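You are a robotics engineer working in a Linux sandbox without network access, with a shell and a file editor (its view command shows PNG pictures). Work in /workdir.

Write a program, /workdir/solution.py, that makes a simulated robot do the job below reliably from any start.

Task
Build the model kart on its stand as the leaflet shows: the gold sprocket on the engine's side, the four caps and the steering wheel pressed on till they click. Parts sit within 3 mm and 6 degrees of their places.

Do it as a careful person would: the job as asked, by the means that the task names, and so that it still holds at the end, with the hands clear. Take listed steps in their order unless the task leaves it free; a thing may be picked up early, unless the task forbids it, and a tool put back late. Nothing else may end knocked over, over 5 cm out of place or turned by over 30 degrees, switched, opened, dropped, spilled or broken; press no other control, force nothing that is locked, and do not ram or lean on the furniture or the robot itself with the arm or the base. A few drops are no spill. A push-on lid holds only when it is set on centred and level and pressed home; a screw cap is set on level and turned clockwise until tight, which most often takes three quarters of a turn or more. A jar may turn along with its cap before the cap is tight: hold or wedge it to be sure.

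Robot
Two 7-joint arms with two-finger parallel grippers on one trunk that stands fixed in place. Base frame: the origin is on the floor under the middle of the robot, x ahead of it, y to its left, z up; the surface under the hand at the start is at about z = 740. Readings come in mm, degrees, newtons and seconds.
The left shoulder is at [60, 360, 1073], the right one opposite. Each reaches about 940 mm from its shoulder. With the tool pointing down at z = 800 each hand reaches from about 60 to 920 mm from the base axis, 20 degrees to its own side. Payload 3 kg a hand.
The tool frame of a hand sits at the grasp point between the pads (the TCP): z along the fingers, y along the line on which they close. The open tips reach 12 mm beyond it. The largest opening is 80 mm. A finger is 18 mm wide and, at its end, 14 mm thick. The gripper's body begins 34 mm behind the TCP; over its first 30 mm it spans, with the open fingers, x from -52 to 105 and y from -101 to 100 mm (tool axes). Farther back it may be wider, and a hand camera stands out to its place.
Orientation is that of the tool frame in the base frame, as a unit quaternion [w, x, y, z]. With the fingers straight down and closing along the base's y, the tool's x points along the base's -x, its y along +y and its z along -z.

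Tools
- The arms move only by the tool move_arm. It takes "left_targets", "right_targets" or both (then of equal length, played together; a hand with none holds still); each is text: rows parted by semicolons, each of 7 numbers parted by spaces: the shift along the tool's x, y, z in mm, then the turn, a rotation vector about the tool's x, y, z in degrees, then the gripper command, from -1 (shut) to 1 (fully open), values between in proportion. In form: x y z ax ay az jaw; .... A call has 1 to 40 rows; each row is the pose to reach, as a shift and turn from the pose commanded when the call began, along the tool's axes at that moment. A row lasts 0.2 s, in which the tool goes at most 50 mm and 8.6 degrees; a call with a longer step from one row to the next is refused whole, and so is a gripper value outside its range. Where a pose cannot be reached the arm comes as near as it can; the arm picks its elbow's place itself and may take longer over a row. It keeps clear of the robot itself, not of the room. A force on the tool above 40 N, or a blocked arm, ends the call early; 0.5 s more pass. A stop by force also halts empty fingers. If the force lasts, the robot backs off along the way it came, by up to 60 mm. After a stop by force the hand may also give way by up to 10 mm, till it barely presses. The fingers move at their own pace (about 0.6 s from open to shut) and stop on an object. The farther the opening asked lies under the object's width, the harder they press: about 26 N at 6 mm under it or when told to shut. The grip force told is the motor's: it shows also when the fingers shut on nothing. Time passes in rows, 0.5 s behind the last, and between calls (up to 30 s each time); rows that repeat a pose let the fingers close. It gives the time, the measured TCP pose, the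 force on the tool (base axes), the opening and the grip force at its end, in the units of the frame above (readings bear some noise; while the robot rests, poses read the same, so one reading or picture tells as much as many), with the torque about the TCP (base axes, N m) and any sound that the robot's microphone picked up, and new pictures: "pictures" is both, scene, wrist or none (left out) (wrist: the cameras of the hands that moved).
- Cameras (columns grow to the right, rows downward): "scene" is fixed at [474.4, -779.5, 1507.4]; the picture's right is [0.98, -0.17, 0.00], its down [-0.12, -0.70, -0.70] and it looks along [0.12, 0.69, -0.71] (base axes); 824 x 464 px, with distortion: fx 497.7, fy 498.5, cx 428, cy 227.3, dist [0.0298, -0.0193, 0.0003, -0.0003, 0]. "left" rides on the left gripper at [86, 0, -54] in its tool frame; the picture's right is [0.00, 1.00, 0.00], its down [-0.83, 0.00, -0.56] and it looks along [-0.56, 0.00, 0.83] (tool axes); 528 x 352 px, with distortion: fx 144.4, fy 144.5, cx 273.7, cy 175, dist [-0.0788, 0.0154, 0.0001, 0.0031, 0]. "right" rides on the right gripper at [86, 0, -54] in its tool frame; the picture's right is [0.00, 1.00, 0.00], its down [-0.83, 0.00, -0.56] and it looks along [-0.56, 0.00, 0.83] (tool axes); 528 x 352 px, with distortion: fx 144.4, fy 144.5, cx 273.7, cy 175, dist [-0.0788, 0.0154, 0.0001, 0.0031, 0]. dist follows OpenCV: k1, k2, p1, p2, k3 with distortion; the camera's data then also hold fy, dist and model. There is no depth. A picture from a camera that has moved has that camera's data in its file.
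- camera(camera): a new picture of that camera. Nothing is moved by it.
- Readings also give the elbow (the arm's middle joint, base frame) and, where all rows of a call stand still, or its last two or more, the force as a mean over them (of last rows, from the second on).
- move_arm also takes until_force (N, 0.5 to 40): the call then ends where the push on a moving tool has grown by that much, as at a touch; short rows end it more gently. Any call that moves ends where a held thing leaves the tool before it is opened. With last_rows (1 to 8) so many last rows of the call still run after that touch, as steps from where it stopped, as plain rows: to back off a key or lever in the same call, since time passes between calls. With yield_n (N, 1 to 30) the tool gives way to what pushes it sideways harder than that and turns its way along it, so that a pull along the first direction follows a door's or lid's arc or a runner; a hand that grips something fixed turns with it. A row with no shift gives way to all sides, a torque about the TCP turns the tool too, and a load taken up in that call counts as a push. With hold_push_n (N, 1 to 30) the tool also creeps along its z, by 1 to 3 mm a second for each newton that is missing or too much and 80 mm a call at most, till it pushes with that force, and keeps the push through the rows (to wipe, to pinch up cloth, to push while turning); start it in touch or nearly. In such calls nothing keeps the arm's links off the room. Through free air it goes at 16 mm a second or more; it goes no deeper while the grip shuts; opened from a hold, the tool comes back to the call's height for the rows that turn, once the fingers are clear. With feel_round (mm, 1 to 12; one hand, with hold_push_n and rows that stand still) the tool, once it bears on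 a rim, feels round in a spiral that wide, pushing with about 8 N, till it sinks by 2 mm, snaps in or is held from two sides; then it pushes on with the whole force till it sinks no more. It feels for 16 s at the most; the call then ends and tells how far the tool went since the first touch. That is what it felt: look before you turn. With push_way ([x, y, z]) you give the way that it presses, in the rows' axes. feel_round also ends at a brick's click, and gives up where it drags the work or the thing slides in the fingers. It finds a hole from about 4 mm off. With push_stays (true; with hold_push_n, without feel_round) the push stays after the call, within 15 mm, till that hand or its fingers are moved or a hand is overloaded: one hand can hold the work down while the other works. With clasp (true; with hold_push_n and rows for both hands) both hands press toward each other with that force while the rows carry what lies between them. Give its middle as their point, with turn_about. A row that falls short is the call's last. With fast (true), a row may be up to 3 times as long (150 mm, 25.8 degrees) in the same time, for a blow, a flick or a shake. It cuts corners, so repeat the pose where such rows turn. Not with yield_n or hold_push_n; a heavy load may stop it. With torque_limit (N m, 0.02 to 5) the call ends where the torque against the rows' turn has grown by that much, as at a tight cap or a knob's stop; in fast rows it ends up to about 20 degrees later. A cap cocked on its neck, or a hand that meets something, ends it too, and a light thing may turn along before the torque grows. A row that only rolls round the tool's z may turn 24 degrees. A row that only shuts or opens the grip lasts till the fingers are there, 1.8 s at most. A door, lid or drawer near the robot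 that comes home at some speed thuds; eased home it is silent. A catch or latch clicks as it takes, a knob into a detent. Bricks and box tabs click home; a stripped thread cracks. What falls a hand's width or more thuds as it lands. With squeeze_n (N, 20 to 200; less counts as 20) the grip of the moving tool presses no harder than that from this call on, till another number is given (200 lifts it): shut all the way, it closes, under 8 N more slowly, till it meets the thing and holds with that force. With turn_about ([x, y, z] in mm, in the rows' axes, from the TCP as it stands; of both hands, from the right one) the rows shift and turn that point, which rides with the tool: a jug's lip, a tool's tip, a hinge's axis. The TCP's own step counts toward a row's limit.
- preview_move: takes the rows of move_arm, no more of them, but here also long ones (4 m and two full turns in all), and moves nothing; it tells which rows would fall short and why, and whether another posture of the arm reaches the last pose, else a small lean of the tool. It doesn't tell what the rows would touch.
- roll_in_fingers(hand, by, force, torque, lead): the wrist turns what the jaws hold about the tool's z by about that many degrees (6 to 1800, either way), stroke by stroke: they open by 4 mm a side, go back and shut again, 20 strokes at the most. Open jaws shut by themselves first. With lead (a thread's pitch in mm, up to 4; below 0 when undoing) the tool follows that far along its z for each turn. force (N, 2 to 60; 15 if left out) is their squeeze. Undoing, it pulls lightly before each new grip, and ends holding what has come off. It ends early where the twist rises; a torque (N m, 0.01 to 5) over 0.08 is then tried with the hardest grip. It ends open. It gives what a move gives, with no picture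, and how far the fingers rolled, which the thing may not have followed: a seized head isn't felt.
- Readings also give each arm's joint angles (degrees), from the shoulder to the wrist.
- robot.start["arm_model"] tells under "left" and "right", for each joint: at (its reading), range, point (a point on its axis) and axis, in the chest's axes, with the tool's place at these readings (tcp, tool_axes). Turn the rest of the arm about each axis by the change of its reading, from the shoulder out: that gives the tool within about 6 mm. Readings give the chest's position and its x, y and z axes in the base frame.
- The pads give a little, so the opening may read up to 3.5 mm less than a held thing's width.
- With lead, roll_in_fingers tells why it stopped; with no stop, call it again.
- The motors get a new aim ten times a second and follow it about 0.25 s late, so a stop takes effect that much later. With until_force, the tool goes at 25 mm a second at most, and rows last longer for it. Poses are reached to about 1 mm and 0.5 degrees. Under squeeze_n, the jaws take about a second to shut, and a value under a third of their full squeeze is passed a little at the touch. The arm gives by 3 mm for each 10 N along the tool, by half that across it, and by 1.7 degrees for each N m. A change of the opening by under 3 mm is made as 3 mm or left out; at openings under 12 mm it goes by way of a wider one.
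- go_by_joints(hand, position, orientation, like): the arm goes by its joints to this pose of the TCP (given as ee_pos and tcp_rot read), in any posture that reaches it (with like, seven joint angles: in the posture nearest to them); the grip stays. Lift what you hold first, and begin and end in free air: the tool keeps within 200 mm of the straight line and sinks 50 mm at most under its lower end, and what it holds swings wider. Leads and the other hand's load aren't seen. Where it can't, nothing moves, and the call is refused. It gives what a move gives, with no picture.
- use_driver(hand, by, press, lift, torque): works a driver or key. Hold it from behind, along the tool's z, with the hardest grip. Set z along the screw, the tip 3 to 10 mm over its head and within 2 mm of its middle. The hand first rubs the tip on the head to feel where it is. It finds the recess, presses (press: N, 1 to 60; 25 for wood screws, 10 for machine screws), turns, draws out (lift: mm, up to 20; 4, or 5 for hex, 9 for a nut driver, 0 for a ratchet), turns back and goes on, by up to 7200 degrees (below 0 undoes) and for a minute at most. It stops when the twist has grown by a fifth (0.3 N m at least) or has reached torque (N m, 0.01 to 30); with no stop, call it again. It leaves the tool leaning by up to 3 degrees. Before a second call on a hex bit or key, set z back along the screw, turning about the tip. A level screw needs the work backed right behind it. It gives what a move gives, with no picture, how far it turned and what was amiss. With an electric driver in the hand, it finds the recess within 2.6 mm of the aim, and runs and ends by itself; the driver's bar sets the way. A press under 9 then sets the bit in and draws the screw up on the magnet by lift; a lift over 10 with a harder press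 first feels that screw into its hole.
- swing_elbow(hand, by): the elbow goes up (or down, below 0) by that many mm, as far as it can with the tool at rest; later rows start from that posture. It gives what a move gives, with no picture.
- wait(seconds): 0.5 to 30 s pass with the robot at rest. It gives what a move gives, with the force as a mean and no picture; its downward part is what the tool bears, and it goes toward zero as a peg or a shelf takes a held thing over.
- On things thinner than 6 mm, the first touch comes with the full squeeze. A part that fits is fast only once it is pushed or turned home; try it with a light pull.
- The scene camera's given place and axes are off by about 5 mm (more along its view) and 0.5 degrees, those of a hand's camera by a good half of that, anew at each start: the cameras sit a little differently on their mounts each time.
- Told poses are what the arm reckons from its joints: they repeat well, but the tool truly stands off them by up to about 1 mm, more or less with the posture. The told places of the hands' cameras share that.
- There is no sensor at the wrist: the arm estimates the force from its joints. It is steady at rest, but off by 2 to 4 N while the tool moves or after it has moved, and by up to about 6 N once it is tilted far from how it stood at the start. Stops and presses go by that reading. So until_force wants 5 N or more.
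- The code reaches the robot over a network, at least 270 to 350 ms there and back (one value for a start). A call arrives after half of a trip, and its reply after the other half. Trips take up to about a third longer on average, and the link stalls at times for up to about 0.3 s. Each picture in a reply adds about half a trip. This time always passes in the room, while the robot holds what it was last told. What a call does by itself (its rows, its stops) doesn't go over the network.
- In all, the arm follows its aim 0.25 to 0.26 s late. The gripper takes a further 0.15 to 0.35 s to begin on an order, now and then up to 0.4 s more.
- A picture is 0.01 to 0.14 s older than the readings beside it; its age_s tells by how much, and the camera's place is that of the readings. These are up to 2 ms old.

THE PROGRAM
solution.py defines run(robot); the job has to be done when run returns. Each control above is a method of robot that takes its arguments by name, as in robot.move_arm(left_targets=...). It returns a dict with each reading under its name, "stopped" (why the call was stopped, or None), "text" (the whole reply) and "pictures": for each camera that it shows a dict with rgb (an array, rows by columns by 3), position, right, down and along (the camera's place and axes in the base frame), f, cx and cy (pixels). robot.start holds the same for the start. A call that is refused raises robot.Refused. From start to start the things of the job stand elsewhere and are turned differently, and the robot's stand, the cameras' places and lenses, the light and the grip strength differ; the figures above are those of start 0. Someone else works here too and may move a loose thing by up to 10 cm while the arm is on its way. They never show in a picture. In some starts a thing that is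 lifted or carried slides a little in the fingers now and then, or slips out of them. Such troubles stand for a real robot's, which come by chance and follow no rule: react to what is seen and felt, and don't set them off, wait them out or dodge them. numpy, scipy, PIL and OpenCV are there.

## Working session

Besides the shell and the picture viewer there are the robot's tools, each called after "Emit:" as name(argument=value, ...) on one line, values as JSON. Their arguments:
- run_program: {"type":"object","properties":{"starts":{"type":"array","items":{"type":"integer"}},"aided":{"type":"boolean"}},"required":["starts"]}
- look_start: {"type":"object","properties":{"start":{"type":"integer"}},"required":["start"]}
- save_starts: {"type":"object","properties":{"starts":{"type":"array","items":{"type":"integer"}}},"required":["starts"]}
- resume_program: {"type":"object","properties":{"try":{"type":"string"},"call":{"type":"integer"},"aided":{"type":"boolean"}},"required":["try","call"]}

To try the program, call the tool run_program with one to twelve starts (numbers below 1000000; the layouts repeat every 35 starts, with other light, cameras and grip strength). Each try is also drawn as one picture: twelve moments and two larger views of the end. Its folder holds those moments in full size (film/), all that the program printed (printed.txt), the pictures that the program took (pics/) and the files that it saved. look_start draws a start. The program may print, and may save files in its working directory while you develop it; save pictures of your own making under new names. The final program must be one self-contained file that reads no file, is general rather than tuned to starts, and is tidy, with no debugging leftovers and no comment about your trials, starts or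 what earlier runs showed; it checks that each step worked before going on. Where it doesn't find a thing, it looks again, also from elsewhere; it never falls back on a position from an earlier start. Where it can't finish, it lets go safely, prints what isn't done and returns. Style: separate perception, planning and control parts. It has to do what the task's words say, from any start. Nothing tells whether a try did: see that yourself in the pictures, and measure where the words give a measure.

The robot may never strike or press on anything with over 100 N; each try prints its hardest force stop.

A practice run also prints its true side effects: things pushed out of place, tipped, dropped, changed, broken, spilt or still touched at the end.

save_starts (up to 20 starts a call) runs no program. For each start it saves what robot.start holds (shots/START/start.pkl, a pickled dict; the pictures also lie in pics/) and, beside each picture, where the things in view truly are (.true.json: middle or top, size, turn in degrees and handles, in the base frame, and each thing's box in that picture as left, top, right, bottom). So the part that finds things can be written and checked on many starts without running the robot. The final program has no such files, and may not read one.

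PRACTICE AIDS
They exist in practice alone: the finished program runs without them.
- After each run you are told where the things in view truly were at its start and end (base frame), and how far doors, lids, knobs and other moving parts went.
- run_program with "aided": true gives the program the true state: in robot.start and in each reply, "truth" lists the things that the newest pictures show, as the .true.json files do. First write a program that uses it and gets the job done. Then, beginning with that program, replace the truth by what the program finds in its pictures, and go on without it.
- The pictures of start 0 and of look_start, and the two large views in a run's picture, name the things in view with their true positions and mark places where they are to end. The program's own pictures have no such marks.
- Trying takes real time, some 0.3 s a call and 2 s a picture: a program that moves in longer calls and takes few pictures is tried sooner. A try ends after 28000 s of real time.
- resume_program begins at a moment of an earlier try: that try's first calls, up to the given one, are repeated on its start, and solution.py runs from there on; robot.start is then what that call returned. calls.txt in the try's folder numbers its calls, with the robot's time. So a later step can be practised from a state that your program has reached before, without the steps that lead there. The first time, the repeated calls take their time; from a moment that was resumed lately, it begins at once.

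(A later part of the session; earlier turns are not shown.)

```bash
cd /workdir && cat src/88_handler.py src/90_builder.py devtail.py
```

```text
# ======================================================================================
# Control: handling one part
# ======================================================================================

SEATED, FEELING_REACH, FEELING_FORCE, PRESSES, FINGER_TIP = 3.3, 4, 8, (20, 25, 30), 12.0


class Handler:
    """Takes, carries and leaves one part at a time. While it holds one, hand, kind and in_hand tell how."""

    def __init__(self, scout):
        self.scout, self.pilot, self.arms, self.world = scout, scout.pilot, scout.arms, scout.world
        self.hand = self.kind = self.in_hand = None

    @property
    def pose(self):
        """Where the held part is."""
        return self.arms.pose(self.hand) @ self.in_hand

    @property
    def hold(self):
        return Hold(self.kind, self.in_hand, self.arms.opening(self.hand))

    @property
    def load(self):
        return np.zeros((0, 3)) if self.hand is None else carry(self.in_hand, probes_of(self.kind.shape, 8.0))

    def _above(self, tool, opening, least=25.0):
        """The pose above a tool pose that is clear of everything."""
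        probes = np.vstack([hand_probes(opening), self.load])
        return shift(z=max(least, self.pilot.planner().room.lift(carry(tool, probes)))) @ tool

    def _tool_for(self, pose, height=0.0):
        """The tool pose that holds the part at some height above a pose."""
        return shift(z=height) @ pose @ inverse(self.in_hand)

    def _bring_over(self, stop):
        return self.pilot.go(self.hand, self._above(self._tool_for(stop.pose), stop.opening), self.load)

    def _look_at_hold(self):
        view = self.scout.view(self.hand)
        self.in_hand = place_in_hand(self.kind, self.in_hand, view)
        return view

    def _let_go(self, opening):
        """Opens the hand and draws it up; tells which hand that was."""
        hand, self.hand = self.hand, None
        self.arms.set_opening(hand, opening)
        self.arms.glide(hand, shift(z=25) @ self.arms.pose(hand), step=7)
        return hand

    def pick(self, part, plan, views):
        """Takes the part and lifts it; tells whether that worked."""
        arms, stop, hand = self.arms, plan.pick, plan.pick.hand
        arms.asked[hand] = stop.opening
        above = self._above(stop.tool, stop.opening)
        if not self.pilot.go(hand, above):
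            return False
        pose = self.world.confirm(part, stop.pose, views, self.scout.view(hand))
        if pose is None:
            return False
        tool = pose @ inverse(stop.pose) @ stop.tool
        reached = arms.creep(hand, tool)
        if reached and not arms.is_at(hand, tool, 0.9):
            arms.creep(hand, tool)
        note("reach", reached, tell(inverse(tool) @ arms.pose(hand)))  #dev
        if reached and arms.grip(hand, plan.width):
            note("grip", arms.opening(hand), plan.width)  #dev
            self.world.loose.remove(part)
            self.hand, self.kind = hand, part.kind
            self.in_hand = part.kind.as_gripped(inverse(arms.pose(hand)) @ pose, arms.opening(hand))
            self.in_hand[1, 3] += (inverse(tool) @ pose - inverse(arms.pose(hand)) @ pose)[1, 3]
            if arms.creep(hand, shift(z=16) @ tool, force=2 * TOUCH):
                arms.glide(hand, self._above(tool, stop.opening, 40), rest=1)
                self._look_at_hold()
                return True
            self.world.loose.append(part)
            self.hand = None
        note("pick failed", arms.opening(hand), plan.width)  #dev
        arms.set_opening(hand, stop.opening)
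        arms.glide(hand, above, step=10)
        return False

    def stop_for(self, stop):
        """The planned stop, or a new one if the part doesn't sit in the hand as planned; None if there is none."""
        distance, angle = gap_between(self._tool_for(stop.pose), stop.tool)
        if distance < 3 and angle < 6:
            return stop
        note("replanning", distance, angle)  #dev
        return self.pilot.planner().release(self.hand, self.hold, stop.pose)

    def set_down(self, stop):
        """Leaves the part on the mat."""
        if self._bring_over(stop):
            self.arms.creep(self.hand, self._tool_for(stop.pose, 4))
            self.arms.creep(self.hand, self._tool_for(stop.pose, -2), step=1)
            self.world.loose.append(Sighting(self.kind, self.pose, 0))
            self._let_go(stop.opening)

    def lay_aside(self):
        """Leaves the part on any free spot, upright if that can be."""
        for stop in self.pilot.planner().ways_down(self.hand, self.hold):
            self.set_down(stop)
            if self.hand is None:
                return
        raise Trouble(f"there is no place to put the {self.kind.name} down")

    def hand_over(self, plan):
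        """Passes the part to the other hand in the air."""
        arms, giver, taker = self.arms, plan.put, plan.onward.pick
        if not self.pilot.go(giver.hand, self._tool_for(giver.pose), self.load):
            return
        self._look_at_hold()
        tool = self.pose @ inverse(taker.pose) @ taker.tool
        arms.asked[taker.hand] = taker.opening
        leaving = taker
        try:
            if (self.pilot.go(taker.hand, tool @ shift(z=-60), alone=False) and arms.creep(taker.hand, tool)
                    and arms.grip(taker.hand, plan.onward.width)):
                self.hand, self.in_hand, leaving = taker.hand, inverse(tool) @ self.pose, giver
        finally:
            note("hand over", leaving is giver, arms.opening(taker.hand), plan.onward.width, tell(inverse(tool) @ arms.pose(taker.hand)))  #dev
            arms.set_opening(leaving.hand, leaving.opening)
            arms.glide(leaving.hand, arms.pose(leaving.hand) @ shift(z=-70), step=14)
            self.pilot.park(leaving.hand)
        self._look_at_hold()

    def insert(self, stop):
        """Puts the part on its pegs and lets go; tells whether it is home. If it won't go on, it stays in the hand."""
        arms, kind, clicks = self.arms, self.kind, self.arms.clicks
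        spot = inverse(self.world.chassis) @ stop.pose
        if not self._bring_over(stop):
            return False
        for _ in range(3):
            goal = self._aim(spot)
            if self._lower(goal):
                break
        else:
            arms.creep(self.hand, self._above(arms.pose(self.hand), stop.opening), force=2 * TOUCH)
            return False
        if kind.clicks:
            self._press(self.hand, clicks)
        hand = self._let_go(stop.opening)
        if kind.clicks and arms.clicks == clicks:
            self._press_with_tips(hand, kind, goal, clicks)
        found = self.world.inspect(kind, goal, [self.scout.view(hand)])
        if arms.clicks > clicks if kind.clicks else found.is_at(goal):
            return True
        self.world.loose.append(found)
        return False

    def _aim(self, spot):
        """Holds the part just over its pegs; gives its goal as it shows from there."""
        goal = self.world.chassis @ spot
        for _ in range(3):
            self.arms.creep(self.hand, self._tool_for(goal, self.kind.depth + 4), force=1.5 * TOUCH)
            view = self._look_at_hold()
            goal = self.world.follow_chassis([view], [(self.kind.shape, self.pose)]) @ spot
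            note("aim", tell(inverse(goal) @ self.pose))  #dev
            if np.linalg.norm((self.pose - goal)[:2, 3]) < 2.5:
                break
        return goal

    def _lower(self, goal):
        """Brings the part down, feeling for the pegs if it comes to rest on them; tells whether it went on."""
        arms, hand = self.arms, self.hand
        ready = self._tool_for(goal, self.kind.depth + 2)
        if arms.creep(hand, ready) and not arms.is_at(hand, ready, 0.8):
            arms.creep(hand, ready)
        arms.creep(hand, self._tool_for(goal, -4), step=1)
        for _ in range(2):
            height = (self.pose - goal)[2, 3]
            note("down", np.round((self.pose - goal)[:3, 3] @ self.world.chassis[:3, :3], 1))  #dev
            if height < SEATED:
                return True
            arms.push_down(hand, FEELING_FORCE, 3, feel_round=FEELING_REACH)
            arms.creep(hand, shift(z=-4 - (self.pose - goal)[2, 3]) @ arms.pose(hand), step=1)
            if (self.pose - goal)[2, 3] > height - 1.5:
                break
        note("down", np.round((self.pose - goal)[:3, 3] @ self.world.chassis[:3, :3], 1))  #dev
        return (self.pose - goal)[2, 3] < SEATED

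    def _press(self, hand, clicks):
        """Pushes down ever harder till there is a new click, and eases off."""
        for force in PRESSES:
            if self.arms.clicks == clicks:
                self.arms.push_down(hand, force, 12)
        self.arms.push_down(hand, 4, 5)

    def _press_with_tips(self, hand, kind, goal, clicks):
        arms = self.arms
        top = [*goal[:2, 3], tops(kind.shape, goal, goal[None, :2, 3])[0]]
        tool = frame(top, arms.pose(hand)[:3, :3]) @ shift(z=-FINGER_TIP)
        arms.glide(hand, shift(z=20) @ arms.pose(hand), step=10)
        arms.set_opening(hand, 0)
        arms.creep(hand, shift(z=12) @ tool)
        arms.creep(hand, shift(z=-4) @ tool, step=1)
        if (arms.pose(hand) - tool)[2, 3] < SEATED + 2:
            self._press(hand, clicks)
        arms.glide(hand, shift(z=30) @ tool, step=7)

    def after_slip(self):
        """Puts down what is still in the fingers, or notes where the part fell."""
        if self.arms.opening(self.hand) > 2:
            self.arms.creep(self.hand, shift(z=40) @ self.arms.pose(self.hand), force=2 * TOUCH)
        if self.arms.opening(self.hand) > 2:
            self.lay_aside()
        else:
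            self.world.loose.append(self.world.fallen(self.kind, self.pose))
            self.arms.glide(self.hand, shift(z=50) @ self.arms.pose(self.hand), step=15)
            self.hand = None


# ======================================================================================
# Control: building
# ======================================================================================

ATTEMPTS, ROUNDS = 10, 3


class Builder:
    """Fits the parts in the leaflet's order; one that won't go is tried again after the others."""

    def __init__(self, robot):
        self.world, self.arms = World(), Arms(robot)
        self.pilot = Pilot(self.arms, self.world)
        self.scout = Scout(self.pilot)
        self.handler = Handler(self.scout)

    def build(self):
        self.scout.first_survey()
        for _ in range(ROUNDS):
            for kind, place in self.world.open_places():
                if not any(other is kind.sits_on for other, _ in self.world.open_places()):
                    self.fit(kind, place)
            self.scout.check_kart()
            if not self.world.open_places():
                return

    def fit(self, kind, place):
        shunned = []
        for _ in range(ATTEMPTS):
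            choice = self.choose(kind, place)
            if choice is None:
                return
            try:
                if self.attempt(*choice, place, shunned):
                    self.world.fitted.append((kind, place))
                    checkpoint(self)  #dev
                    return
                if self.handler.hand is not None:
                    self.handler.lay_aside()
            except Slip:
                note("SLIP")  #dev
                self.handler.after_slip()

    def choose(self, kind, place):
        """The loose part of this kind that is easiest to bring to the place, and a carry for that; or None."""
        for offset in ((0, 0, 0), (-60, 55, 0), None):
            parts = [part for part in self.world.loose if part.kind is kind]
            if parts:
                plans = [(part, self.pilot.planner(part).direct(part.pose, self.world.chassis @ place)) for part in parts]
                return min(plans, key=lambda pair: np.inf if pair[1] is None else pair[1].cost)
            if offset is not None:
                self.scout.survey(offset)
        return None

    def attempt(self, part, guess, place, shunned):
        """Looks at the part and makes its next carry; tells whether it is fitted then."""
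        views = self.scout.examine(part, guess and guess.pick)
        plan = None if views is None else self.pilot.planner(part, shunned).next_carry(self.world.chassis @ place)
        note("plan", part.kind.name, plan and (plan.pick.hand, plan.final, plan.onward is not None, round(plan.cost, 1), plan.width, plan.pick.opening, plan.put.opening, tell(plan.pick.tool), tell(inverse(plan.put.pose) @ plan.put.tool)))  #dev
        if plan is None:
            return False
        if not self.handler.pick(part, plan, views):
            shunned.append(plan.pick.tool)
        elif plan.onward is not None:
            self.handler.hand_over(plan)
        elif (stop := self.handler.stop_for(plan.put)) is not None:
            if not plan.final:
                self.handler.set_down(stop)
            elif self.handler.insert(stop):
                return True
            else:
                shunned.append(stop.tool)
        return False

    def withdraw(self):
        """Puts down what is still held and takes the hands away."""
        if self.handler.hand is not None:
            with contextlib.suppress(Trouble, Slip):
                self.handler.lay_aside()
        for hand in list(self.pilot.out):
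            with contextlib.suppress(Slip):
                self.pilot.park(hand)


def run(robot):
    builder = Builder(robot)
    try:
        builder.build()
    except (Trouble, robot.Refused) as trouble:
        print("Stopped:", trouble)
    builder.withdraw()
    left = [kind.name for kind, _ in builder.world.open_places()]
    print("Not fitted: " + ", ".join(left) if left else "The kart is built.")


# ---- dev tail ----
import os, pickle, time, traceback, resource
_log = {}
def note(*a):
    if 'f' in _log: print(*a, file=_log['f'], flush=True)
def tell(p): return '[%.1f %.1f %.1f | %.1f %.1f %.1f]' % (*p[:3, 3], *rotvec(p))
def show(p):
    s = 'at %.1f %.1f %.1f yaw %.0f tilt %.0f' % (*p.centre, np.degrees(np.arctan2(p.pose[1, 0], p.pose[0, 0])), tilt_of(p.pose))
    T = [t for t in _log.get('truth') or [] if p.kind.name.split()[-1] in t['name'] and np.linalg.norm(p.centre - t['centre']) < 25]
    if T:
        t = min(T, key=lambda t: np.linalg.norm(p.centre - t['centre'])); s += ' TRUE %s %s yaw %s tilt %s' % (t['name'][-5:], np.round(t['centre'] - p.centre, 1), t['yaw'], t['tilt'])
    return s
class Proxy:
    def __init__(s, robot): s.robot, s.start, s.Refused, s.n = robot, robot.start, robot.Refused, 0
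    def __getattr__(s, name):
        def call(**k):
            r = getattr(s.robot, name)(**k); s.n += 1; h = k.get('hand') or k.get('camera') or ('left' if 'left_targets' in k else 'right')
            if r.get('truth'): _log['truth'] = r['truth']
            o = {a: b for a, b in k.items() if 'targets' not in a and a not in ('position', 'orientation', 'like')}
            rows = k.get(h + '_targets', '').count(';') + 1; extra = {a: b for a, b in r.items() if a not in s.start and a != 'pictures' and 'joints allow' not in a and 'mean force' not in a and 'stopped in' not in a and 'stops so' not in a}
            if name != 'camera': note('   #%d t%.0f %s %s %dr %s -> %s F%s w%.1f %s %s' % (s.n, r['time'], name[:4], h[0], rows, o or '', r[h + '_ee_pos'], r[h + '_wrist_force'], r[h + '_grip_width'], (r['stopped'] or '').replace('the force on the tool changed by as much as was asked', 'TOUCH').replace('stopped in ', '')[:70], extra or ''))
            else: note('   #%d pic %s' % (s.n, h[0]))
            return r
        return call
def checkpoint(b):
    w = b.world; n = b.arms.robot.n
    pickle.dump(dict(n=n, cameras=w.cameras, chassis=w.chassis, ground=w.ground.pose, leaflet=w.leaflet, loose=[(p.kind.name, p.pose, p.score) for p in w.loose], fitted=[(k.name, p) for k, p in w.fitted], kin=b.arms.kinematics, asked=b.arms.asked, out=b.pilot.out) and
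        dict(n=n, cameras={h: {a: v for a, v in vars(c).items() if a != 'sources'} for h, c in w.cameras.items()}, chassis=w.chassis, ground=w.ground.pose, leaflet=w.leaflet, loose=[(p.kind.name, p.pose, p.score) for p in w.loose], fitted=[(k.name, p) for k, p in w.fitted], start=_log['start'], biases=b.arms.biases, asked=b.arms.asked, out=b.pilot.out), open('state%d.pkl' % n, 'wb'))
    note('== checkpoint', n, 'fitted', len(w.fitted), 'real %.0f cpu %.0f MB %.0f' % (time.time() - _log['t0'], time.process_time(), resource.getrusage(0).ru_maxrss / 1024))
def restore(w, d):
    K = {k.name: k for k in BUILD_ORDER}
    for h, c in d['cameras'].items():
        cam = w.cameras[h] = Camera.__new__(Camera); vars(cam).update(c)
        flat = (np.stack(np.meshgrid(*map(np.arange, FLAT_SIZE)), axis=-1) - FLAT_MIDDLE) / FLAT_FOCAL; cam.sources = cam.project(np.dstack([flat, np.ones(flat.shape[:2])])).astype(np.float32)
    w.chassis, w.ground, w.leaflet = d['chassis'], Ground(d['ground']), d['leaflet']; w.loose = [Sighting(K[n], p, s) for n, p, s in d['loose']]
    w.fitted = [(K[n], min(K[n].places, key=lambda q: np.abs(q - p).sum())) for n, p in d['fitted']]
Arms._pose0 = staticmethod(lambda r, h: frame(r[h + '_ee_pos'], Rotation.from_quat(np.roll(r[h + '_tcp_rot'], -1)).as_matrix()))
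_run, _first, _fit = run, Scout.first_survey, Builder.fit
def run(robot):
    _log.update(f=open('log.txt', 'w'), t0=time.time()); P = Proxy(robot); d = None
    if robot.start['time'] > 1:
        d = pickle.load(open(open('/workdir/resume.txt').read().strip(), 'rb')); P.n = d['n']; P.start = {**d['start'], **robot.start}; P.start['pictures'] = {h: dict(position=(m := Arms._pose0(P.start, h) @ d['cameras'][h]['in_tool'])[:3, 3], right=m[:3, 0], down=m[:3, 1], along=m[:3, 2]) for h in HANDS}
    _log['start'] = {k: P.start[k] for k in ('arm_model', 'chest position', 'chest axes')}
    def first(s):
        if d is None:
            _first(s); note('mounts', *(tell(m) for m in s.arms.mounts.values()), *(b.round(2) for b in s.arms.biases.values())); note('survey', tell(s.world.chassis), [(p.kind.name, round(p.score, 2), round(tilt_of(p.pose))) for p in s.world.loose if p.score < 1 or not p.upright], 'missing', [k.name for k in BUILD_ORDER if s.world.missing(k)]); checkpoint(s)
        else: restore(s.world, d); s.arms.asked, s.pilot.out, s.arms.biases = d['asked'], d['out'], d['biases']; s.arms.mounts = {h: c.in_tool for h, c in s.world.cameras.items()}; s.arms._read(s.arms.reply)
    def fit(s, kind, place):
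        if not any(k is kind and p is place for k, p in s.world.fitted):
            if len(s.world.fitted) >= STOP_AT: raise Trouble('dev stop')
            note('=====', kind.name); _fit(s, kind, place)
    Scout.first_survey, Builder.fit = first, fit
    try: _run(P)
    except Exception: note(traceback.format_exc()); print(traceback.format_exc()[-600:])
    note('END real %.0f cpu %.0f' % (time.time() - _log['t0'], time.process_time()))
```

```bash
cd /workdir && cat src/50_world.py src/62_terrain.py src/68_sights.py
```

```text
# ======================================================================================
# Perception: what lies where
# ======================================================================================

SURE_SCORE, GOOD_SCORE = 0.7, 1.05


def find_leaflet(gallery, ground):
    """The pose of the leaflet behind the board, or None."""
    face = [(0.51 * z, y, z) for z in (8, 25, 45) for y in np.linspace(-203, 203, 9)]
    beside = [(-8, y, 0) for y in np.linspace(-200, 200, 9)] + [(0.51 * z, y, z) for z in (8, 25, 45) for y in (-220, 220)]
    signs = np.r_[np.ones(len(face)) / len(face), -np.ones(len(beside)) / len(beside)]
    best = np.array([*ground.pose[:2, 3] + [BOARD_HALF[1] + 70, 0], 0.0])
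    for reach, counts in (((70, 360, 12), (15, 37, 7)), ((10, 20, 4), (9, 9, 9))):
        tried = best + list(itertools.product(*map(np.linspace, -np.array(reach), reach, counts)))
        poses = turns_about(np.outer(tried[:, 2], UP), shifts=np.c_[tried[:, :2], np.full(len(tried), ground.table)])
        points = carry(poses, face + beside).reshape(-1, 3)
        scores = gallery.votes_at(points, gallery.nearest(points, 3), PAPER).reshape(len(poses), -1) @ signs
        best = tried[np.argmax(scores)]
    return poses[np.argmax(scores)] if scores.max() > 0.3 else None


def place_in_hand(kind, in_hand, view):
    """How a part sits in the fingers, as a view shows it; it may have slid or pivoted since."""
    tool = view.tool
    pose, pad = tool @ in_hand, carry(tool, PAD_MIDDLE * UP)
    across = unit(np.cross(tool[:3, 1], UP))
    axes = np.c_[across, tool[:3, 1], np.cross(across, tool[:3, 1])]
    moves = [np.eye(4), *(shift(*slide * axes[:, 2]) for slide in (-8, -4, 4)),
             *turns_about(np.outer((-12, 12), axes[:, 1]), pad)]
    priors = [Prior(move @ pose, (0.6, 0.3, 1.2, 0.7, 3, 0.7), axes) for move in moves]
    found = likeliest(kind, priors, [view], reaches=(3, 2, 1.5), point=carry(inverse(pose), pad))
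    note("in hand", tell(inverse(tool) @ found.pose @ inverse(in_hand)), round(found.score, 2), show(found))  #dev
    return inverse(tool) @ found.pose


class World:
    """The chassis, the things round it, and the parts that are still loose or already fitted."""

    def __init__(self):
        self.cameras = {}
        self.chassis = self.ground = self.leaflet = None
        self.loose, self.fitted = [], []

    def bodies(self, without=None):
        fixed = [(CHASSIS.shape, self.chassis), (HOLDERS, self.ground.pose)]
        fixed += [(LEAFLET.shape, self.leaflet)] if self.leaflet is not None else []
        return (fixed + [(kind.shape, self.chassis @ place) for kind, place in self.fitted if place is not without]
                + [part.body for part in self.loose if part is not without])

    def gallery(self, views, without=None, see_through=False):
        return Gallery(views, [body for body in self.bodies(without) if body[0] is not HOLDERS], see_through)

    def set_up(self, shots, middle, mounts):
        """Calibrates the cameras and finds the chassis and the leaflet; gives the views, or None."""
        views = {}
        for hand, taken in shots.items():
            self.cameras[hand] = camera = Camera([picture for picture, _ in taken], mounts[hand])
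            views[hand] = [View(camera, picture, opening) for picture, opening in taken]
            calibrate(views[hand])
        every = [view for group in views.values() for view in group]
        level = Ground(shift(*middle + DECK_OVER_MAT * UP))
        cells = ground_cells(level, middle[:2], (150, 150), 6)
        found = Search(Gallery(every), level, CHASSIS, upright=True).best(cells)
        if found is None or found.score < SURE_SCORE:
            return None
        for group in views.values():
            calibrate(group, found.pose)
        near = sorted(every, key=lambda view: np.linalg.norm(view.eye - found.centre))[:10]
        self.chassis = Fit(CHASSIS.shape, Prior(found.pose, (2, 2, 2, 1, 1, 1)), near, reaches=(2, 1.5), most=400).pose
        self.ground = Ground(self.chassis)
        self.leaflet = find_leaflet(Gallery(every), self.ground)
        return every

    def missing(self, kind):
        return sum(other is kind for other, _ in self.open_places()) - sum(part.kind is kind for part in self.loose)

    def take_stock(self, views):
        """Looks all over the table, and then on the kart, for the parts that are not accounted for."""
        gallery = self.gallery(views)
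        cells = ground_cells(self.ground, self.ground.pose[:2, 3], (330, 640))
        for kind in SEARCH_ORDER:
            for _ in range(self.missing(kind)):
                found = Search(gallery, self.ground, kind).best(cells)
                if found is not None and found.score > SURE_SCORE:
                    self.loose.append(found)
                    gallery.claim(*found.body)
        for kind in SEARCH_ORDER:
            if self.missing(kind):
                near = sorted(views, key=lambda view: np.linalg.norm(view.eye - self.chassis[:3, 3]))[:10]
                found = self.search_on_top(Sighting(kind, self.chassis, 0), near, 150)
                self.loose += [] if found is None else [found]

    def search(self, part, views, reach):
        """Looks for a loose part round the spot where it was last seen; None if it isn't there."""
        if not views:
            return None
        centre = part.kind.shape.centre
        flips = turns_about([angle * axis for axis in np.eye(3) for angle in (90, 180, 270)], centre)
        cells = ground_cells(self.ground, part.centre[:2], (reach + 0.5 * part.kind.shape.radius,) * 2, 3.0)
        found = Search(self.gallery(views, part), self.ground, part.kind).best(cells, [part.pose, *(part.pose @ flips)])
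        return found if found is not None and found.score > SURE_SCORE else None

    def confirm(self, part, pose, views, last):
        """The part's pose with the help of one more view; None if that shows it no longer there."""
        shape = part.kind.shape
        others = nearby(self.bodies(part), part.centre, shape.radius + 80)
        alone = Fit(shape, Prior(pose, (1, 1, 1, 2, 2, 2)), [last], others)
        flat = abs(pose[2, :3] @ looks_of(part.kind).rests[:, 2, :3].T).max() > 0.9999
        fit = Fit(shape, Prior(pose, (1, 1, 0.5, 0.2, 0.2, 2) if flat else (1, 1, 1, 2, 2, 2)), [*views, last], others, (2, 1.5), most=300)
        note("confirm", tell(inverse(pose) @ alone.pose), round(alone.agreement, 2), tell(inverse(pose) @ fit.pose), round(fit.agreement, 2), show(Sighting(part.kind, fit.pose, 0)))  #dev
        return fit.pose if alone.agreement > 0.5 * fit.agreement and gap_between(alone.pose, pose, shape.centre)[0] < 3 else None

    def follow_chassis(self, views, others=()):
        """The chassis as these views show it; if it has moved, so has all that lies on its board."""
        others = [*others, *((kind.shape, self.chassis @ place) for kind, place in self.fitted)]
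        fit = Fit(CHASSIS.shape, Prior(self.chassis, (2, 2, 0.8, 0.25, 0.25, 0.6)), views, others, (6, 4, 2.5, 1.5), most=1200)
        note("chassis", tell(inverse(self.chassis) @ fit.pose), round(fit.agreement, 2), round(fit.length))  #dev
        if gap_between(fit.pose, self.chassis)[0] > 2.5 and fit.agreement > 0.4:
            slid = shift(z=self.chassis[2, 3] - fit.pose[2, 3]) @ Ground(fit.pose).pose @ inverse(Ground(self.chassis).pose)
            for part in self.loose:
                if self.ground.beyond_edge(part.centre) < 0:
                    part.pose = slid @ part.pose
            self.chassis = slid @ self.chassis
            self.ground = Ground(self.chassis)
        return fit.pose

    def open_places(self):
        """The kinds and places that are still to be filled, in their order."""
        return [(kind, place) for kind in BUILD_ORDER for place in kind.places
                if not any(place is taken for _, taken in self.fitted)]

    def search_on_top(self, part, views, reach):
        """Looks for a part that may lie on the kart or on other things."""
        if not views:
            return None
        terrain = Terrain(self.ground, self.bodies(part), part.centre, (reach + 120,) * 2, 2.0, (0,))
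        cells = ground_cells(terrain, part.centre[:2], (reach + 0.5 * part.kind.shape.radius,) * 2, 3.0)
        found = Search(self.gallery(views, part, True), terrain, part.kind).best(cells, [part.pose])
        return found if found is not None and found.score > SURE_SCORE else None

    def fallen(self, kind, pose):
        """A guess at how a part lies that fell from a pose."""
        corners = carry(pose, kind.shape.corners)
        return Sighting(kind, shift(z=-self.ground.clearance(corners).min()) @ pose, 0)

    def inspect(self, kind, goal, views, place=None):
        """How a part sits that was left at its goal: on its pegs, or hanging on top of one or both."""
        others = nearby(self.bodies(place), goal[:3, 3], kind.shape.radius + 80)
        cocked = turns_about(np.vstack([np.eye(3)[:2], -np.eye(3)[:2]]) * 220 / (kind.shape.radius - 5), goal[:3, 3], 4 * UP)
        starts = [goal, shift(z=kind.depth) @ goal, *(cocked @ goal if kind.shape.radius > 20 else ())]
        found = likeliest(kind, [Prior(start, (0.7, 0.7, 2, 4, 4, 3)) for start in starts], views, others,
                          point=np.zeros(3))
        note("inspect", kind.name, tell(inverse(goal) @ found.pose), round(found.score, 2), found.is_at(goal), show(found))  #dev
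        return found


# ======================================================================================
# Planning: keeping clear of things
# The hand comes down and leaves straight up, so a map of heights tells all that matters.
# ======================================================================================

def tops(shape, pose, cells):
    """The height of a body's upper side over (x, y) cells; minus infinity beside it."""
    centre = carry(pose, shape.centre)
    eye = centre + 20000 * UP
    rays = unit(np.c_[cells, np.full(len(cells), centre[2])] - eye)
    return eye[2] + shape.cast(carry(inverse(pose), eye), rays @ pose[:3, :3])[0] * rays[:, 2]


def thinned(points, spacing):
    return points[np.unique(np.floor(points / spacing).astype(int), axis=0, return_index=True)[1]]


def probes_of(shape, spacing):
    """Points that stand for a shape in checks of clearance."""
    return thinned(np.vstack([shape.corners, shape.edges[:, :3], shape.skin]), spacing)


FINGER_PROBES = probes_of(FINGER, 4.0)
WRIST_PROBES = np.vstack([spread_directions(40) * 62 - [0, 0, z] for z in (170, 220)])
PALM_PROBES = np.vstack([probes_of(PALM, 5.0)[probes_of(PALM, 5.0)[:, 2] > -50], probes_of(PALM, 12.0), WRIST_PROBES])


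def finger_probes(openings, stride=1):
    """For each opening, points on both fingers in the tool's axes."""
    one = (FINGER_PROBES[::stride] + np.multiply.outer(openings, [0, 0.5, 0])[..., None, :]).astype(np.float32)
    return np.concatenate([one, one * np.float32([-1, -1, 1])], axis=-2)


def hand_probes(opening):
    return np.vstack([finger_probes(np.array(opening)), PALM_PROBES])


class Terrain:
    """The heights of the ground and of bodies round a point, swollen by a row of margins."""

    def __init__(self, ground, bodies, middle, half, step=1.0, margins=(0, 1, 2, 3, 4, 6, 9)):
        self.corner, self.step, self.margins = np.array(middle[:2]) - half, step, np.array(margins)
        axes = [np.arange(low, low + 2 * reach, step) for low, reach in zip(self.corner, half)]
        self.grid = np.stack(np.meshgrid(*axes, indexing="ij"), axis=-1)
        self._raise(ground.height(self.grid).astype(np.float32), bodies)

    def cells(self, points):
        size = self.layers.shape[1:]
        rows, columns = (np.clip((points[..., k] - self.corner[k]) / self.step + 0.5, 0, size[k] - 1).astype(np.int32)
                         for k in (0, 1))
        return rows * size[1] + columns

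    def lift(self, points):
        """How far points have to rise to keep the widest margin."""
        return (self.layers[-1].ravel()[self.cells(points)] - points[..., 2]).max()

    def margin(self, poses, probes):
        """For each pose the widest margin that its probes keep; -1 where they touch something."""
        widest = np.full(len(poses), -1.0)
        for first in range(0, len(poses), 300):
            rows = np.arange(first, min(first + 300, len(poses)))
            points = carry(poses[rows], probes if probes.ndim == 2 else probes[rows])
            cells, levels = self.cells(points), points[..., 2]
            for margin, layer in zip(self.margins, self.layers):
                clear = (layer.ravel()[cells] < levels).all(1)
                rows, cells, levels = rows[clear], cells[clear], levels[clear]
                widest[rows] = margin
        return widest

    def _raise(self, heights, bodies):
        for shape, pose in bodies:
            corners = (carry(pose, shape.corners)[:, :2] - self.corner) / self.step
            window = tuple(slice(max(0, int(low)), max(0, int(high) + 2)) for low, high in zip(corners.min(0), corners.max(0)))
            if heights[window].size:
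                own = tops(shape, pose, self.grid[window].reshape(-1, 2)).reshape(heights[window].shape)
                heights[window] = np.maximum(heights[window], own)
        discs = [cv2.getStructuringElement(cv2.MORPH_ELLIPSE, (2 * round(margin / self.step) + 1,) * 2) for margin in self.margins]
        self.plain = heights
        self.layers = np.array([cv2.dilate(heights, disc) + 0.6 + 0.3 * margin for disc, margin in zip(discs, self.margins)],
                               np.float32)

    def with_body(self, shape, pose):
        terrain = copy.copy(self)
        terrain._raise(self.plain.copy(), [(shape, pose)])
        return terrain

    def height(self, points):
        return self.plain.ravel()[self.cells(points)]

    def clearance(self, points):
        return np.maximum(points[..., 2] - self.height(points), -3)


# ======================================================================================
# Planning: where to look from
# ======================================================================================

SURVEY_HEIGHT = 940.0


def parking(hand):
    return shift(430, 500 * SIDE[hand], 1050) @ DOWN


def leaning_out(kinematics, point, yaw, lean):
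    """The hand pointing down, turned by the yaw and leaning with its tips away from the shoulder."""
    outward = unit((point - kinematics.shoulder) * [1, 1, 0])
    return turn(*lean * np.cross(outward, UP)) @ turn(z=yaw) @ DOWN


def survey_tools(kinematics, hand, middle):
    """Tool poses for pictures of one hand's half of the table, from the near side and from the far side."""
    columns = [y for y in middle[1] + np.linspace(-450, 450, 8) if y * SIDE[hand] > 0]
    tools = []
    for row, (ahead, facing) in enumerate(((-175, 0), (-20, 0), (150, 180))):
        for y in sorted(columns, key=abs, reverse=row != 1):
            spot = np.array([middle[0] + ahead, y, SURVEY_HEIGHT])
            outward = unit((spot - kinematics.shoulder) * [1, 1, 0])
            ways = np.array(list(itertools.product((0, 45, -45, 90, -90), (0, 15, 30), (-80, -40, 0, 40, 80, 120, 160))))
            tried = np.array([leaning_out(kinematics, spot, facing + yaw, lean) for yaw, lean, _ in ways])
            tried[:, :3, 3] = spot - np.outer(ways[:, 2], outward) - tried[:, :3, :3] @ CAMERA_IN_TOOL[:3, 3]
            tried[:, 2, 3] = np.maximum(tried[:, 2, 3], SURVEY_HEIGHT - 50)
            costs = np.abs(ways) @ [1 / 90, 1 / 30, 1 / 60] + 2 * kinematics.solve(tried)[1]
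            if np.isfinite(costs).any():
                tools.append(tried[np.argmin(costs)])
    return tools


def close_tools(planner, point, liked=None, unlike=None, away=70.0):
    """A hand and two poses from which it sees a point from either side.

    liked: a stop to stay near. unlike: a pose whose side of the point is to be avoided.
    """
    probes, best = hand_probes(FULL_OPENING)[::3], (np.inf, None, [])
    for hand in HANDS:
        ways = np.array(list(itertools.product(range(0, 360, 30), (0, 15, 30))))
        axes = np.array([shift(*point) @ leaning_out(planner.kinematics[hand], point, *way) for way in ways])
        costs = ways[:, 1] / 30 + (liked is not None and liked.hand != hand) * 2.0
        if liked is not None:
            costs += np.linalg.norm(rotvec(axes @ inverse(liked.tool)), axis=1) / 90
        if unlike is not None:
            costs += 2.5 * axes[:, :3, 0] @ unlike[:3, 0]
        pairs = []
        for side in (-1, 1):
            tools = axes @ shift(-35, side * 0.85 * away, -away)
            lifts = np.array([max(0, planner.room.lift(carry(tool, probes))) for tool in tools])
            tools[:, 2, 3] += lifts
            costs = costs + lifts / 60 + planner.effort(hand, tools)
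            pairs.append(tools)
        if costs.min() < best[0]:
            best = (costs.min(), hand, [tools[np.argmin(costs)] for tools in pairs])
    return best[1:]
```

```bash
cd /workdir && cat src/64_grips.py src/66_planner.py
```

```text
# ======================================================================================
# Planning: grips
# ======================================================================================

PAD_MIDDLE, WIDEST_GRIP, NARROWEST_OPENING, FULL_OPENING = 3.4, 74.0, 13.0, 80.0
HANDING_SPARE = 20.0
JAW_FRAMES = {"x": turn(y=90), "y": turn(x=90), "z": np.eye(4)}


class Grips:
    """The ways to take a kind of part: tool poses in its frame, with their widths and costs.

    A square grip has both pads flat on the part; the others only serve to move or turn it.
    """

    def __init__(self, kind):
        self.kind = kind
        found = []
        for axis, spots in kind.holds.items():
            found.append(self._across(JAW_FRAMES[axis], spots, True))
            if kind.long_way is not None and not kind.long_way["xyz".index(axis)]:
                found += [self._across(JAW_FRAMES[axis] @ turn(*angle * kind.long_way), None, False)
                          for angle in (-26, -18, -10, 10, 18, 26)]
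        found += [([tool], [width], [2.0], [False]) for tool, width in kind.makeshifts]
        tools, self.widths, self.costs, self.square = (np.concatenate(column * 2) for column in zip(*found))
        tools[len(tools) // 2:] = tools[len(tools) // 2:] @ turn(z=180)
        self.tools = tools

    def _across(self, laid, spots, square):
        """Grips that close along the z axis when the part is laid so."""
        shape = self.kind.shape
        corners = carry(laid, shape.corners)[:, :2]
        low, high = np.floor(corners.min(0)) - 22, corners.max(0) + 22
        cells = np.stack(np.meshgrid(*map(np.arange, low, high), indexing="ij"), axis=-1)
        faces = [tops(shape, flip @ laid, cells.reshape(-1, 2) * [1, flip[1, 1]]).reshape(cells.shape[:2]).clip(-999)
                 for flip in (np.eye(4), turn(x=180).round())]
        if spots is None:
            steps = np.maximum(2.5, np.ptp(corners, axis=0) / 22) * (1 if square else 1.5)
            ticks = [np.arange(-count, count + 1) * step for step, count in zip(steps, (np.ptp(corners, axis=0) / 2 + 4) // steps)]
            middles = np.array(list(itertools.product(*ticks))) + carry(laid, shape.centre * (np.abs(shape.centre) > 0.5))[:2]
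        else:
            middles = carry(laid, spots)[:, :2]
        ticks = np.arange(-10, 11, 2.0)
        pad = np.array(list(itertools.product(ticks, ticks)))
        ring = np.abs(pad).max(1)
        natural = laid[:3, :3] @ turn(y=self.kind.lean)[:3, 2]
        first = np.degrees(np.arctan2(natural[1], natural[0])) if square else 0
        found = []
        for angle in first + np.arange(0, 360, 7.5 if square else 22.5):
            spun = turn(z=angle)
            rows, columns = np.rint(middles[:, None] + pad @ spun[:2, :2].T - low).astype(int).transpose(2, 0, 1)
            under = np.array([face[rows, columns] for face in faces])
            inner, reached, outer = (under[..., ring <= size].max(2) for size in (6, 8, 10))
            touch = (under > reached[..., None] - 0.7) & (ring <= 8)
            contacts = touch @ pad / touch.sum(2, keepdims=True)
            widths, area = reached.sum(0), 4.0 * (touch.all(0).sum(1) if square else touch.sum(2).min(0))
            good = ((widths > 4) & (widths < WIDEST_GRIP) & (area >= 20) & ((reached - inner).max(0) < 0.7)
                    & ((outer - reached).max(0) < 1.2) & (np.linalg.norm(contacts[0] - contacts[1], axis=1) < 0.45 * widths))
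            tools = np.tile(spun @ frame(axes=[[0, 0, -1], [-1, 0, 0], [0, 1, 0]]) @ shift(z=-PAD_MIDDLE), (good.sum(), 1, 1))
            tools[:, :3, 3] += np.c_[middles, (reached[0] - reached[1]) / 2][good]
            lever = np.linalg.norm(middles - carry(laid, shape.centre)[:2], axis=1)
            costs = 1.5 * np.maximum(0, 1 - area / 160) + 0.012 * lever + (0 if square else 1.5)
            costs += 1.5 * (self.kind.lean != 0 and (angle - first) % 90 > 1)
            found.append((inverse(laid) @ tools, widths[good], costs[good], np.full(good.sum(), square)))
        return [np.concatenate(column) for column in zip(*found)]


@functools.cache
def grips_of(kind):
    return Grips(kind)


class Hold:
    """The one grip that a hand has on a part."""

    def __init__(self, kind, in_hand, width):
        self.kind, self.tools, self.widths = kind, inverse(in_hand)[None], np.array([width])
        self.costs, self.square = np.zeros(1), np.ones(1, bool)


def hands_fit(grips, first, second):
    """Whether two open hands keep clear of each other at these grips."""
    one, other = (carry(grips.tools[grip], hand_probes(grips.widths[grip] + HANDING_SPARE)[::2]) for grip in (first, second))
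    return cKDTree(one).query(other, distance_upper_bound=20)[0].min() > 18


def twins_of(kind, pose, leeway=()):
    """The poses that are as good as this one, and what each costs; leeway lists turns by which it may lean."""
    twins = kind.nearest_twin(pose, np.eye(4)) @ kind.symmetries[::max(1, len(kind.symmetries) // 24)]
    leaning = [turn(*sign * np.array(lean)) for lean in leeway for sign in (-1, 1)]
    leaning = [shift(z=kind.shape.low[2] - carry(lean, kind.shape.corners)[:, 2].min()) @ lean for lean in leaning]
    poses = np.concatenate([twins, *(twins @ lean for lean in leaning)])
    return poses, 1.5 * (np.arange(len(poses)) >= len(twins))


def from_above(grips, twins):
    """For each pose of a part and each grip: whether the hand would come from above."""
    ups = twins[:, 2, :3]
    return (ups @ grips.tools[:, :3, 2].T < -0.55) & (np.abs(ups @ grips.tools[:, :3, 1].T) < 0.52)


def crowding(margins):
    return np.where(margins > 0, 4 / np.clip(margins, 0.5, 6) ** 1.5, np.inf)


class Stations:
    """Tool poses at which some of the grips can take or leave a part that lies at a given pose."""

    def __init__(self, grips, allowed, pose, bare, leeway, spares):
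        """bare: the terrain without the part."""
        self.terrain = terrain = bare.with_body(grips.kind.shape, pose)
        self.count = len(grips.tools)
        twins, twin_costs = twins_of(grips.kind, pose, leeway)
        twin, grip = np.nonzero(from_above(grips, twins) & allowed)
        tools = twins[twin] @ grips.tools[grip]
        rows = np.flatnonzero(terrain.margin(tools, PALM_PROBES[::12]) >= 0)
        best, openings = np.full(len(tools), -1.0), np.zeros(len(tools))
        closing = np.zeros(len(tools))
        closing[rows] = bare.margin(tools[rows], finger_probes(grips.widths[grip[rows]] + 3, 3))
        for extra in spares:
            rows = rows[(best[rows] < 4) & (best[rows] < closing[rows]) & (closing[rows] > 0)]
            tried = np.clip(grips.widths[grip[rows]] + extra, NARROWEST_OPENING, FULL_OPENING)
            margins = np.minimum(terrain.margin(tools[rows], finger_probes(tried, 3)), closing[rows])
            better = margins > best[rows]
            best[rows[better]], openings[rows[better]] = margins[better], tried[better]
        rows = best > 0
        self.grips, self.tools, self.openings, self.poses = grip[rows], tools[rows], openings[rows], twins[twin[rows]]
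        leans = np.degrees(np.arccos(-self.tools[:, 2, 2].clip(-1, 1)))
        self.leaning = 0.8 * (leans / 40) ** 2 + 3 * self.tools[:, 2, 1] ** 2 + twin_costs[twin[rows]]
        self.rough = self.by_grip(np.arange(rows.sum()), self.leaning + crowding(best[rows]))
        self.exact = np.full(rows.sum(), np.nan)

    def by_grip(self, rows, costs):
        """The least of the costs for each grip."""
        least = np.full(self.count, np.inf)
        np.minimum.at(least, self.grips[rows], costs)
        return least

    def checked(self, numbers):
        """The rows of these grips that pass a closer check of clearance, and their costs."""
        rows = np.flatnonzero(np.isin(self.grips, numbers))
        new = rows[np.isnan(self.exact[rows])]
        margins = np.minimum(self.terrain.margin(self.tools[new], finger_probes(self.openings[new])),
                             self.terrain.margin(self.tools[new], PALM_PROBES) - 1)
        self.exact[new] = self.leaning[new] + crowding(margins)
        rows = rows[np.isfinite(self.exact[rows])]
        return rows, self.exact[rows]


# ======================================================================================
# Planning: carrying a part from where it lies to where it belongs
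# ======================================================================================

WRIST_RADIUS, EASY_COST = 66.0, 4.5
ROOMY, SNUG = (14, 8, 22, 5, 30), (7, 4, 11, 16)
MEETING_POINT, HAND_OVER_COST = np.array([500.0, 0, 980]), 4.0


class Stop:
    """One end of a carry: the hand, its pose and opening, and the part's pose."""

    def __init__(self, hand, tool, opening, pose):
        self.hand, self.tool, self.opening, self.pose = hand, tool, opening, pose

    @classmethod
    def among(cls, hand, stations, rows, costs):
        """The cheapest of some stations."""
        row = rows[np.argmin(costs)]
        return cls(hand, stations.tools[row], stations.openings[row], stations.poses[row])


class Carry:
    """Taking a part at one stop and leaving it at another.

    final: that is its place on the kart. onward: the carry of the other hand, which takes it over there.
    """

    def __init__(self, pick, put, width, cost=0.0, final=False, onward=None):
        self.pick, self.put, self.width = pick, put, width
        self.cost, self.final, self.onward = cost, final, onward


def cheapest(carries):
    return min((one for one in carries if one is not None), key=lambda one: one.cost, default=None)


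class Planner:
    """Plans for the world as it is, with one loose part taken to be free to move."""

    def __init__(self, world, kinematics, part=None, shunned=()):
        """shunned: tool poses that have not worked."""
        self.world, self.kinematics, self.part, self.shunned = world, kinematics, part, shunned
        self.bodies = world.bodies(without=part)
        self.room = Terrain(world.ground, self.bodies, world.ground.pose[:2, 3], (500, 760), 4.0, (12,))

    def stations(self, grips, allowed, pose, leeway=(), spares=ROOMY):
        shape = grips.kind.shape
        half = round(130 + 0.5 * shape.radius)
        bare = Terrain(self.world.ground, self.bodies, carry(pose, shape.centre), (half, half))
        return Stations(grips, allowed, pose, bare, leeway, spares)

    def effort(self, hand, tools):
        """How awkward tool poses are for an arm; infinite where it can't get there."""
        if len(tools) == 0:
            return np.zeros(0)
        joints, awkward = self.kinematics[hand].solve(tools)
        wrists = self.kinematics[hand].wrists(joints)
        clear = wrists[:, 2] - WRIST_RADIUS > self.room.layers[0].ravel()[self.room.cells(wrists)]
        across = np.maximum(0, -SIDE[hand] * tools[:, 1, 3] - 100) / 250
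        return np.where(clear, 1.5 * awkward + across, np.inf)

    def _costs(self, hand, stations, numbers):
        """The usable rows of these grips with their costs for an arm, which also has to lift its hand there."""
        rows, costs = stations.checked(numbers)
        costs = costs + self.effort(hand, stations.tools[rows])
        rows, costs = rows[np.isfinite(costs)], costs[np.isfinite(costs)]
        for tool in self.shunned if len(rows) else ():
            apart = inverse(tool) @ stations.tools[rows]
            costs += 2 * np.exp(-(apart[:, :3, 3] ** 2).sum(1) / 8 ** 2 - (rotvec(apart) ** 2).sum(1) / 25 ** 2)
        return rows, costs + 0.3 * self.effort(hand, shift(z=60) @ stations.tools[rows])

    def transfer(self, grips, source, target, final):
        """The best carry between two sets of stations, or None."""
        rough = grips.costs + source.rough + target.rough
        order, best = np.argsort(rough)[:min(np.isfinite(rough).sum(), 3000)], None
        size = 200 // min(24, len(grips.kind.symmetries)) + 10
        for first in range(0, len(order), size):
            numbers = order[first:first + size]
            if best is not None and best.cost < rough[numbers[0]] + 0.6:
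                break
            for hand in HANDS:
                ends = [(stations, *self._costs(hand, stations, numbers)) for stations in (source, target)]
                total = grips.costs + sum(stations.by_grip(rows, costs) for stations, rows, costs in ends)
                grip = np.argmin(total)
                if np.isfinite(total[grip]):
                    stops = [Stop.among(hand, stations, rows, np.where(stations.grips[rows] == grip, costs, np.inf))
                             for stations, rows, costs in ends]
                    best = cheapest([best, Carry(*stops, grips.widths[grip], total[grip], final)])
        return best

    def direct(self, pose, goal):
        """The best carry of the part from a pose right to its place."""
        kind, grips = self.part.kind, grips_of(self.part.kind)
        allowed = grips.square & from_above(grips, twins_of(kind, pose)[0]).any(0)
        target = self.stations(grips, allowed, goal, [] if kind.long_way is None else [6 * kind.long_way], SNUG)
        return self.transfer(grips, self.stations(grips, np.isfinite(target.rough), pose), target, True)

    def release(self, hand, hold, pose, leeway=()):
        """The stop at which a hand can leave what it holds at a pose, or None."""
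        stations = self.stations(hold, True, pose, leeway, SNUG)
        rows, costs = self._costs(hand, stations, [0])
        return Stop.among(hand, stations, rows, costs) if np.isfinite(costs).any() else None

    def free_poses(self, kind, rest, count):
        """Poses for a part in a given rest on free spots of the mat, roomy ones near the chassis first."""
        ground, room = self.world.ground, self.room
        free = ndimage.distance_transform_edt(room.layers[0] < ground.mat + 5.5) * room.step
        cells = ground_cells(ground, ground.pose[:2, 3], BOARD_HALF[::-1], 15)
        yaws = turns_about(np.outer(np.arange(0, 360, 30), UP)) @ shift(*-carry(rest, kind.shape.centre)[:2]) @ rest
        poses = np.tile(yaws, (len(cells), 1, 1, 1))
        poses[..., :3, 3] += cells[:, None]
        poses = poses.reshape(-1, 4, 4)
        points = carry(poses, thinned(looks_of(kind).hull, 10))
        space = free.ravel()[room.cells(points)].min(1)
        scores = np.minimum(space, 40) - 0.05 * np.linalg.norm(poses[:, :3, 3] - ground.pose[:3, 3] + [80, 0, 0], axis=1)
        usable = (space > 0) & (ground.beyond_edge(points).max(1) < -12)
        return distinct(kind, poses[usable], scores[usable], count, 60, 50)

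    def set_down(self, grips, source, rest, goal=None, leeway=()):
        """The best carry to a free spot; with a goal, one from which the part can go right on to it."""
        found = []
        for number, pose in enumerate(self.free_poses(grips.kind, rest, 12)):
            target = self.stations(grips, np.isfinite(source.rough), pose, leeway)
            if len(found) == 3 or (number > 2 and len(target.grips) == 0):
                break
            first = self.transfer(grips, source, target, False)
            second = self.direct(pose, goal) if first is not None and goal is not None else None
            if first is not None and (goal is None or second is not None):
                first.cost += 0 if second is None else second.cost
                found.append(first)
        return cheapest(found)

    def next_carry(self, goal):
        """The next carry that brings the part nearer to its place, or None."""
        kind, pose = self.part.kind, self.part.pose
        best = self.direct(pose, goal)
        if best is not None and best.cost < EASY_COST:
            return best
        grips, looks = grips_of(kind), looks_of(kind)
        source = self.stations(grips, True, pose)
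        detour = self.set_upright(grips, source, goal)
        if kind.long_way is not None and not self.part.upright and (detour is None or detour.cost > 2 * EASY_COST):
            detour = cheapest([detour, self.hand_over(grips, source)])
        if best is not None and (detour is None or best.cost < detour.cost + 1):
            return best
        for rest in sorted(looks.rests[1:], key=lambda rest: tilt_of(kind.nearest_twin(rest, np.eye(4)))):
            if detour is None and looks.steadiness(rest) > 10 and (rest @ kind.symmetries)[:, 2, :3].dot(pose[2, :3]).max() < 0.9:
                detour = self.set_down(grips, source, rest)
        return detour

    def set_upright(self, grips, source, goal):
        """As set_down, onto the part's foot; if need be it is left leaning, to rock onto it."""
        looks = looks_of(grips.kind)
        best = self.set_down(grips, source, looks.rests[0], goal)
        if best is None or best.cost > EASY_COST + 2:
            angle = min(25, 0.5 * looks.steadiness(looks.rests[0]))
            best = cheapest([best, self.set_down(grips, source, looks.rests[0], goal, angle * np.eye(3)[:2])])
        return best

    def ways_down(self, hand, hold):
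        """Stops at which a hand can leave what it holds on the mat: on its foot first, at last just as it is held."""
        shape, rests = hold.kind.shape, looks_of(hold.kind).rests
        as_held = [turn(y=lean) @ DOWN @ inverse(hold.tools[0]) for lean in (0, -30, 30)]
        for rest in [*rests, *(shift(z=-carry(pose, shape.corners)[:, 2].min()) @ pose for pose in as_held)]:
            if from_above(hold, twins_of(hold.kind, rest)[0]).any():
                stops = filter(None, (self.release(hand, hold, pose) for pose in self.free_poses(hold.kind, rest, 16)))
                yield from sorted(itertools.islice(stops, 6), key=lambda stop: self.effort(hand, stop.tool[None])[0])[:2]

    def hand_over(self, grips, source):
        """The best carry of a long part to where the other hand can take it so as to stand it on its foot, or None."""
        kind, found = grips.kind, []
        uprights = self.free_poses(kind, looks_of(kind).rests[0], 3)
        takes = grips.costs + np.min([self.stations(grips, grips.square, pose).rough for pose in uprights], axis=0)
        spots, leans = (grips.tools[:, :3, 3] - kind.shape.centre) @ kind.long_way, -grips.tools[:, :3, 2] @ kind.long_way
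        for end, hand in itertools.product((1, -1), HANDS):
            firsts, seconds = (np.argsort(np.where((side * spots > 20) & (side * leans > 0.4), costs, np.inf))[:30]
                               for side, costs in ((end, grips.costs + source.rough), (-end, takes)))
            rows, costs = self._costs(hand, source, firsts)
            gives = grips.costs + source.by_grip(rows, costs)
            pairs = sorted(itertools.product(firsts, seconds), key=lambda pair: gives[pair[0]] + takes[pair[1]])
            pairs = (pair for pair in pairs[:150] if np.isfinite(gives[pair[0]] + takes[pair[1]]) and hands_fit(grips, *pair))
            for first, second in itertools.islice(pairs, 4):
                put, taken, cost = self.meeting(grips, hand, first, second, end * kind.long_way)
                pick = Stop.among(hand, source, rows, np.where(source.grips[rows] == first, costs, np.inf))
                found += [Carry(pick, put, grips.widths[first], HAND_OVER_COST + gives[first] + takes[second] + cost,
                                onward=Carry(taken, None, grips.widths[second]))] * int(np.isfinite(cost))
        return cheapest(found)

    def meeting(self, grips, hand, first, second, toward):
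        """The stops in the air for two grips, the first by the given hand at the given end of the part; their cost."""
        other, = set(HANDS) - {hand}
        laid = turn(x=-90 * SIDE[hand]) @ levelled(toward) @ shift(*-grips.kind.shape.centre)
        poses = np.array([shift(*MEETING_POINT) @ turn(y=roll) @ laid for roll in range(0, 360, 15)])
        givers, takers = poses @ grips.tools[first], poses @ grips.tools[second]
        costs = self.effort(hand, givers) + self.effort(other, takers) + self.effort(other, takers @ shift(z=-60))
        costs += givers[:, 2, 2] + takers[:, 2, 2] + 2
        best = np.argmin(costs)
        return (Stop(hand, givers[best], grips.widths[first] + HANDING_SPARE, poses[best]),
                Stop(other, takers[best], grips.widths[second] + HANDING_SPARE, poses[best]), 0.5 * costs[best])


def route(kinematics, room, start, joints, goal, probes):
    """Waypoints that lead up, across and down to the goal, and keep the probes clear of things in the room."""
    last = kinematics.solve([goal])[0][0]
    middle = kinematics.forward((last + joints)[None] / 2)[0][0]
    middle[:3, 3] = (start[:3, 3] + goal[:3, 3]) / 2
    across = np.array([start, middle, goal] if abs(last[6] - joints[6]) > 90 else [start, goal])
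    routes = []
    for back in (0, 50, 100):
        way = np.array([across[0], *(shift(-back) @ across), across[-1]] if back else across)
        while room is not None and (lift := room.lift(carry(np.array(in_steps([way[0], *way], 12, 5)), probes))) > 0:
            way[:, 2, 3] = np.maximum(way[:, 2, 3], way[:, 2, 3].min() + lift + 3)
        routes.append((way[:, 2, 3].min() + 0.5 * back, [*way, goal]))
    return min(routes, key=lambda way: way[0])[1]
```

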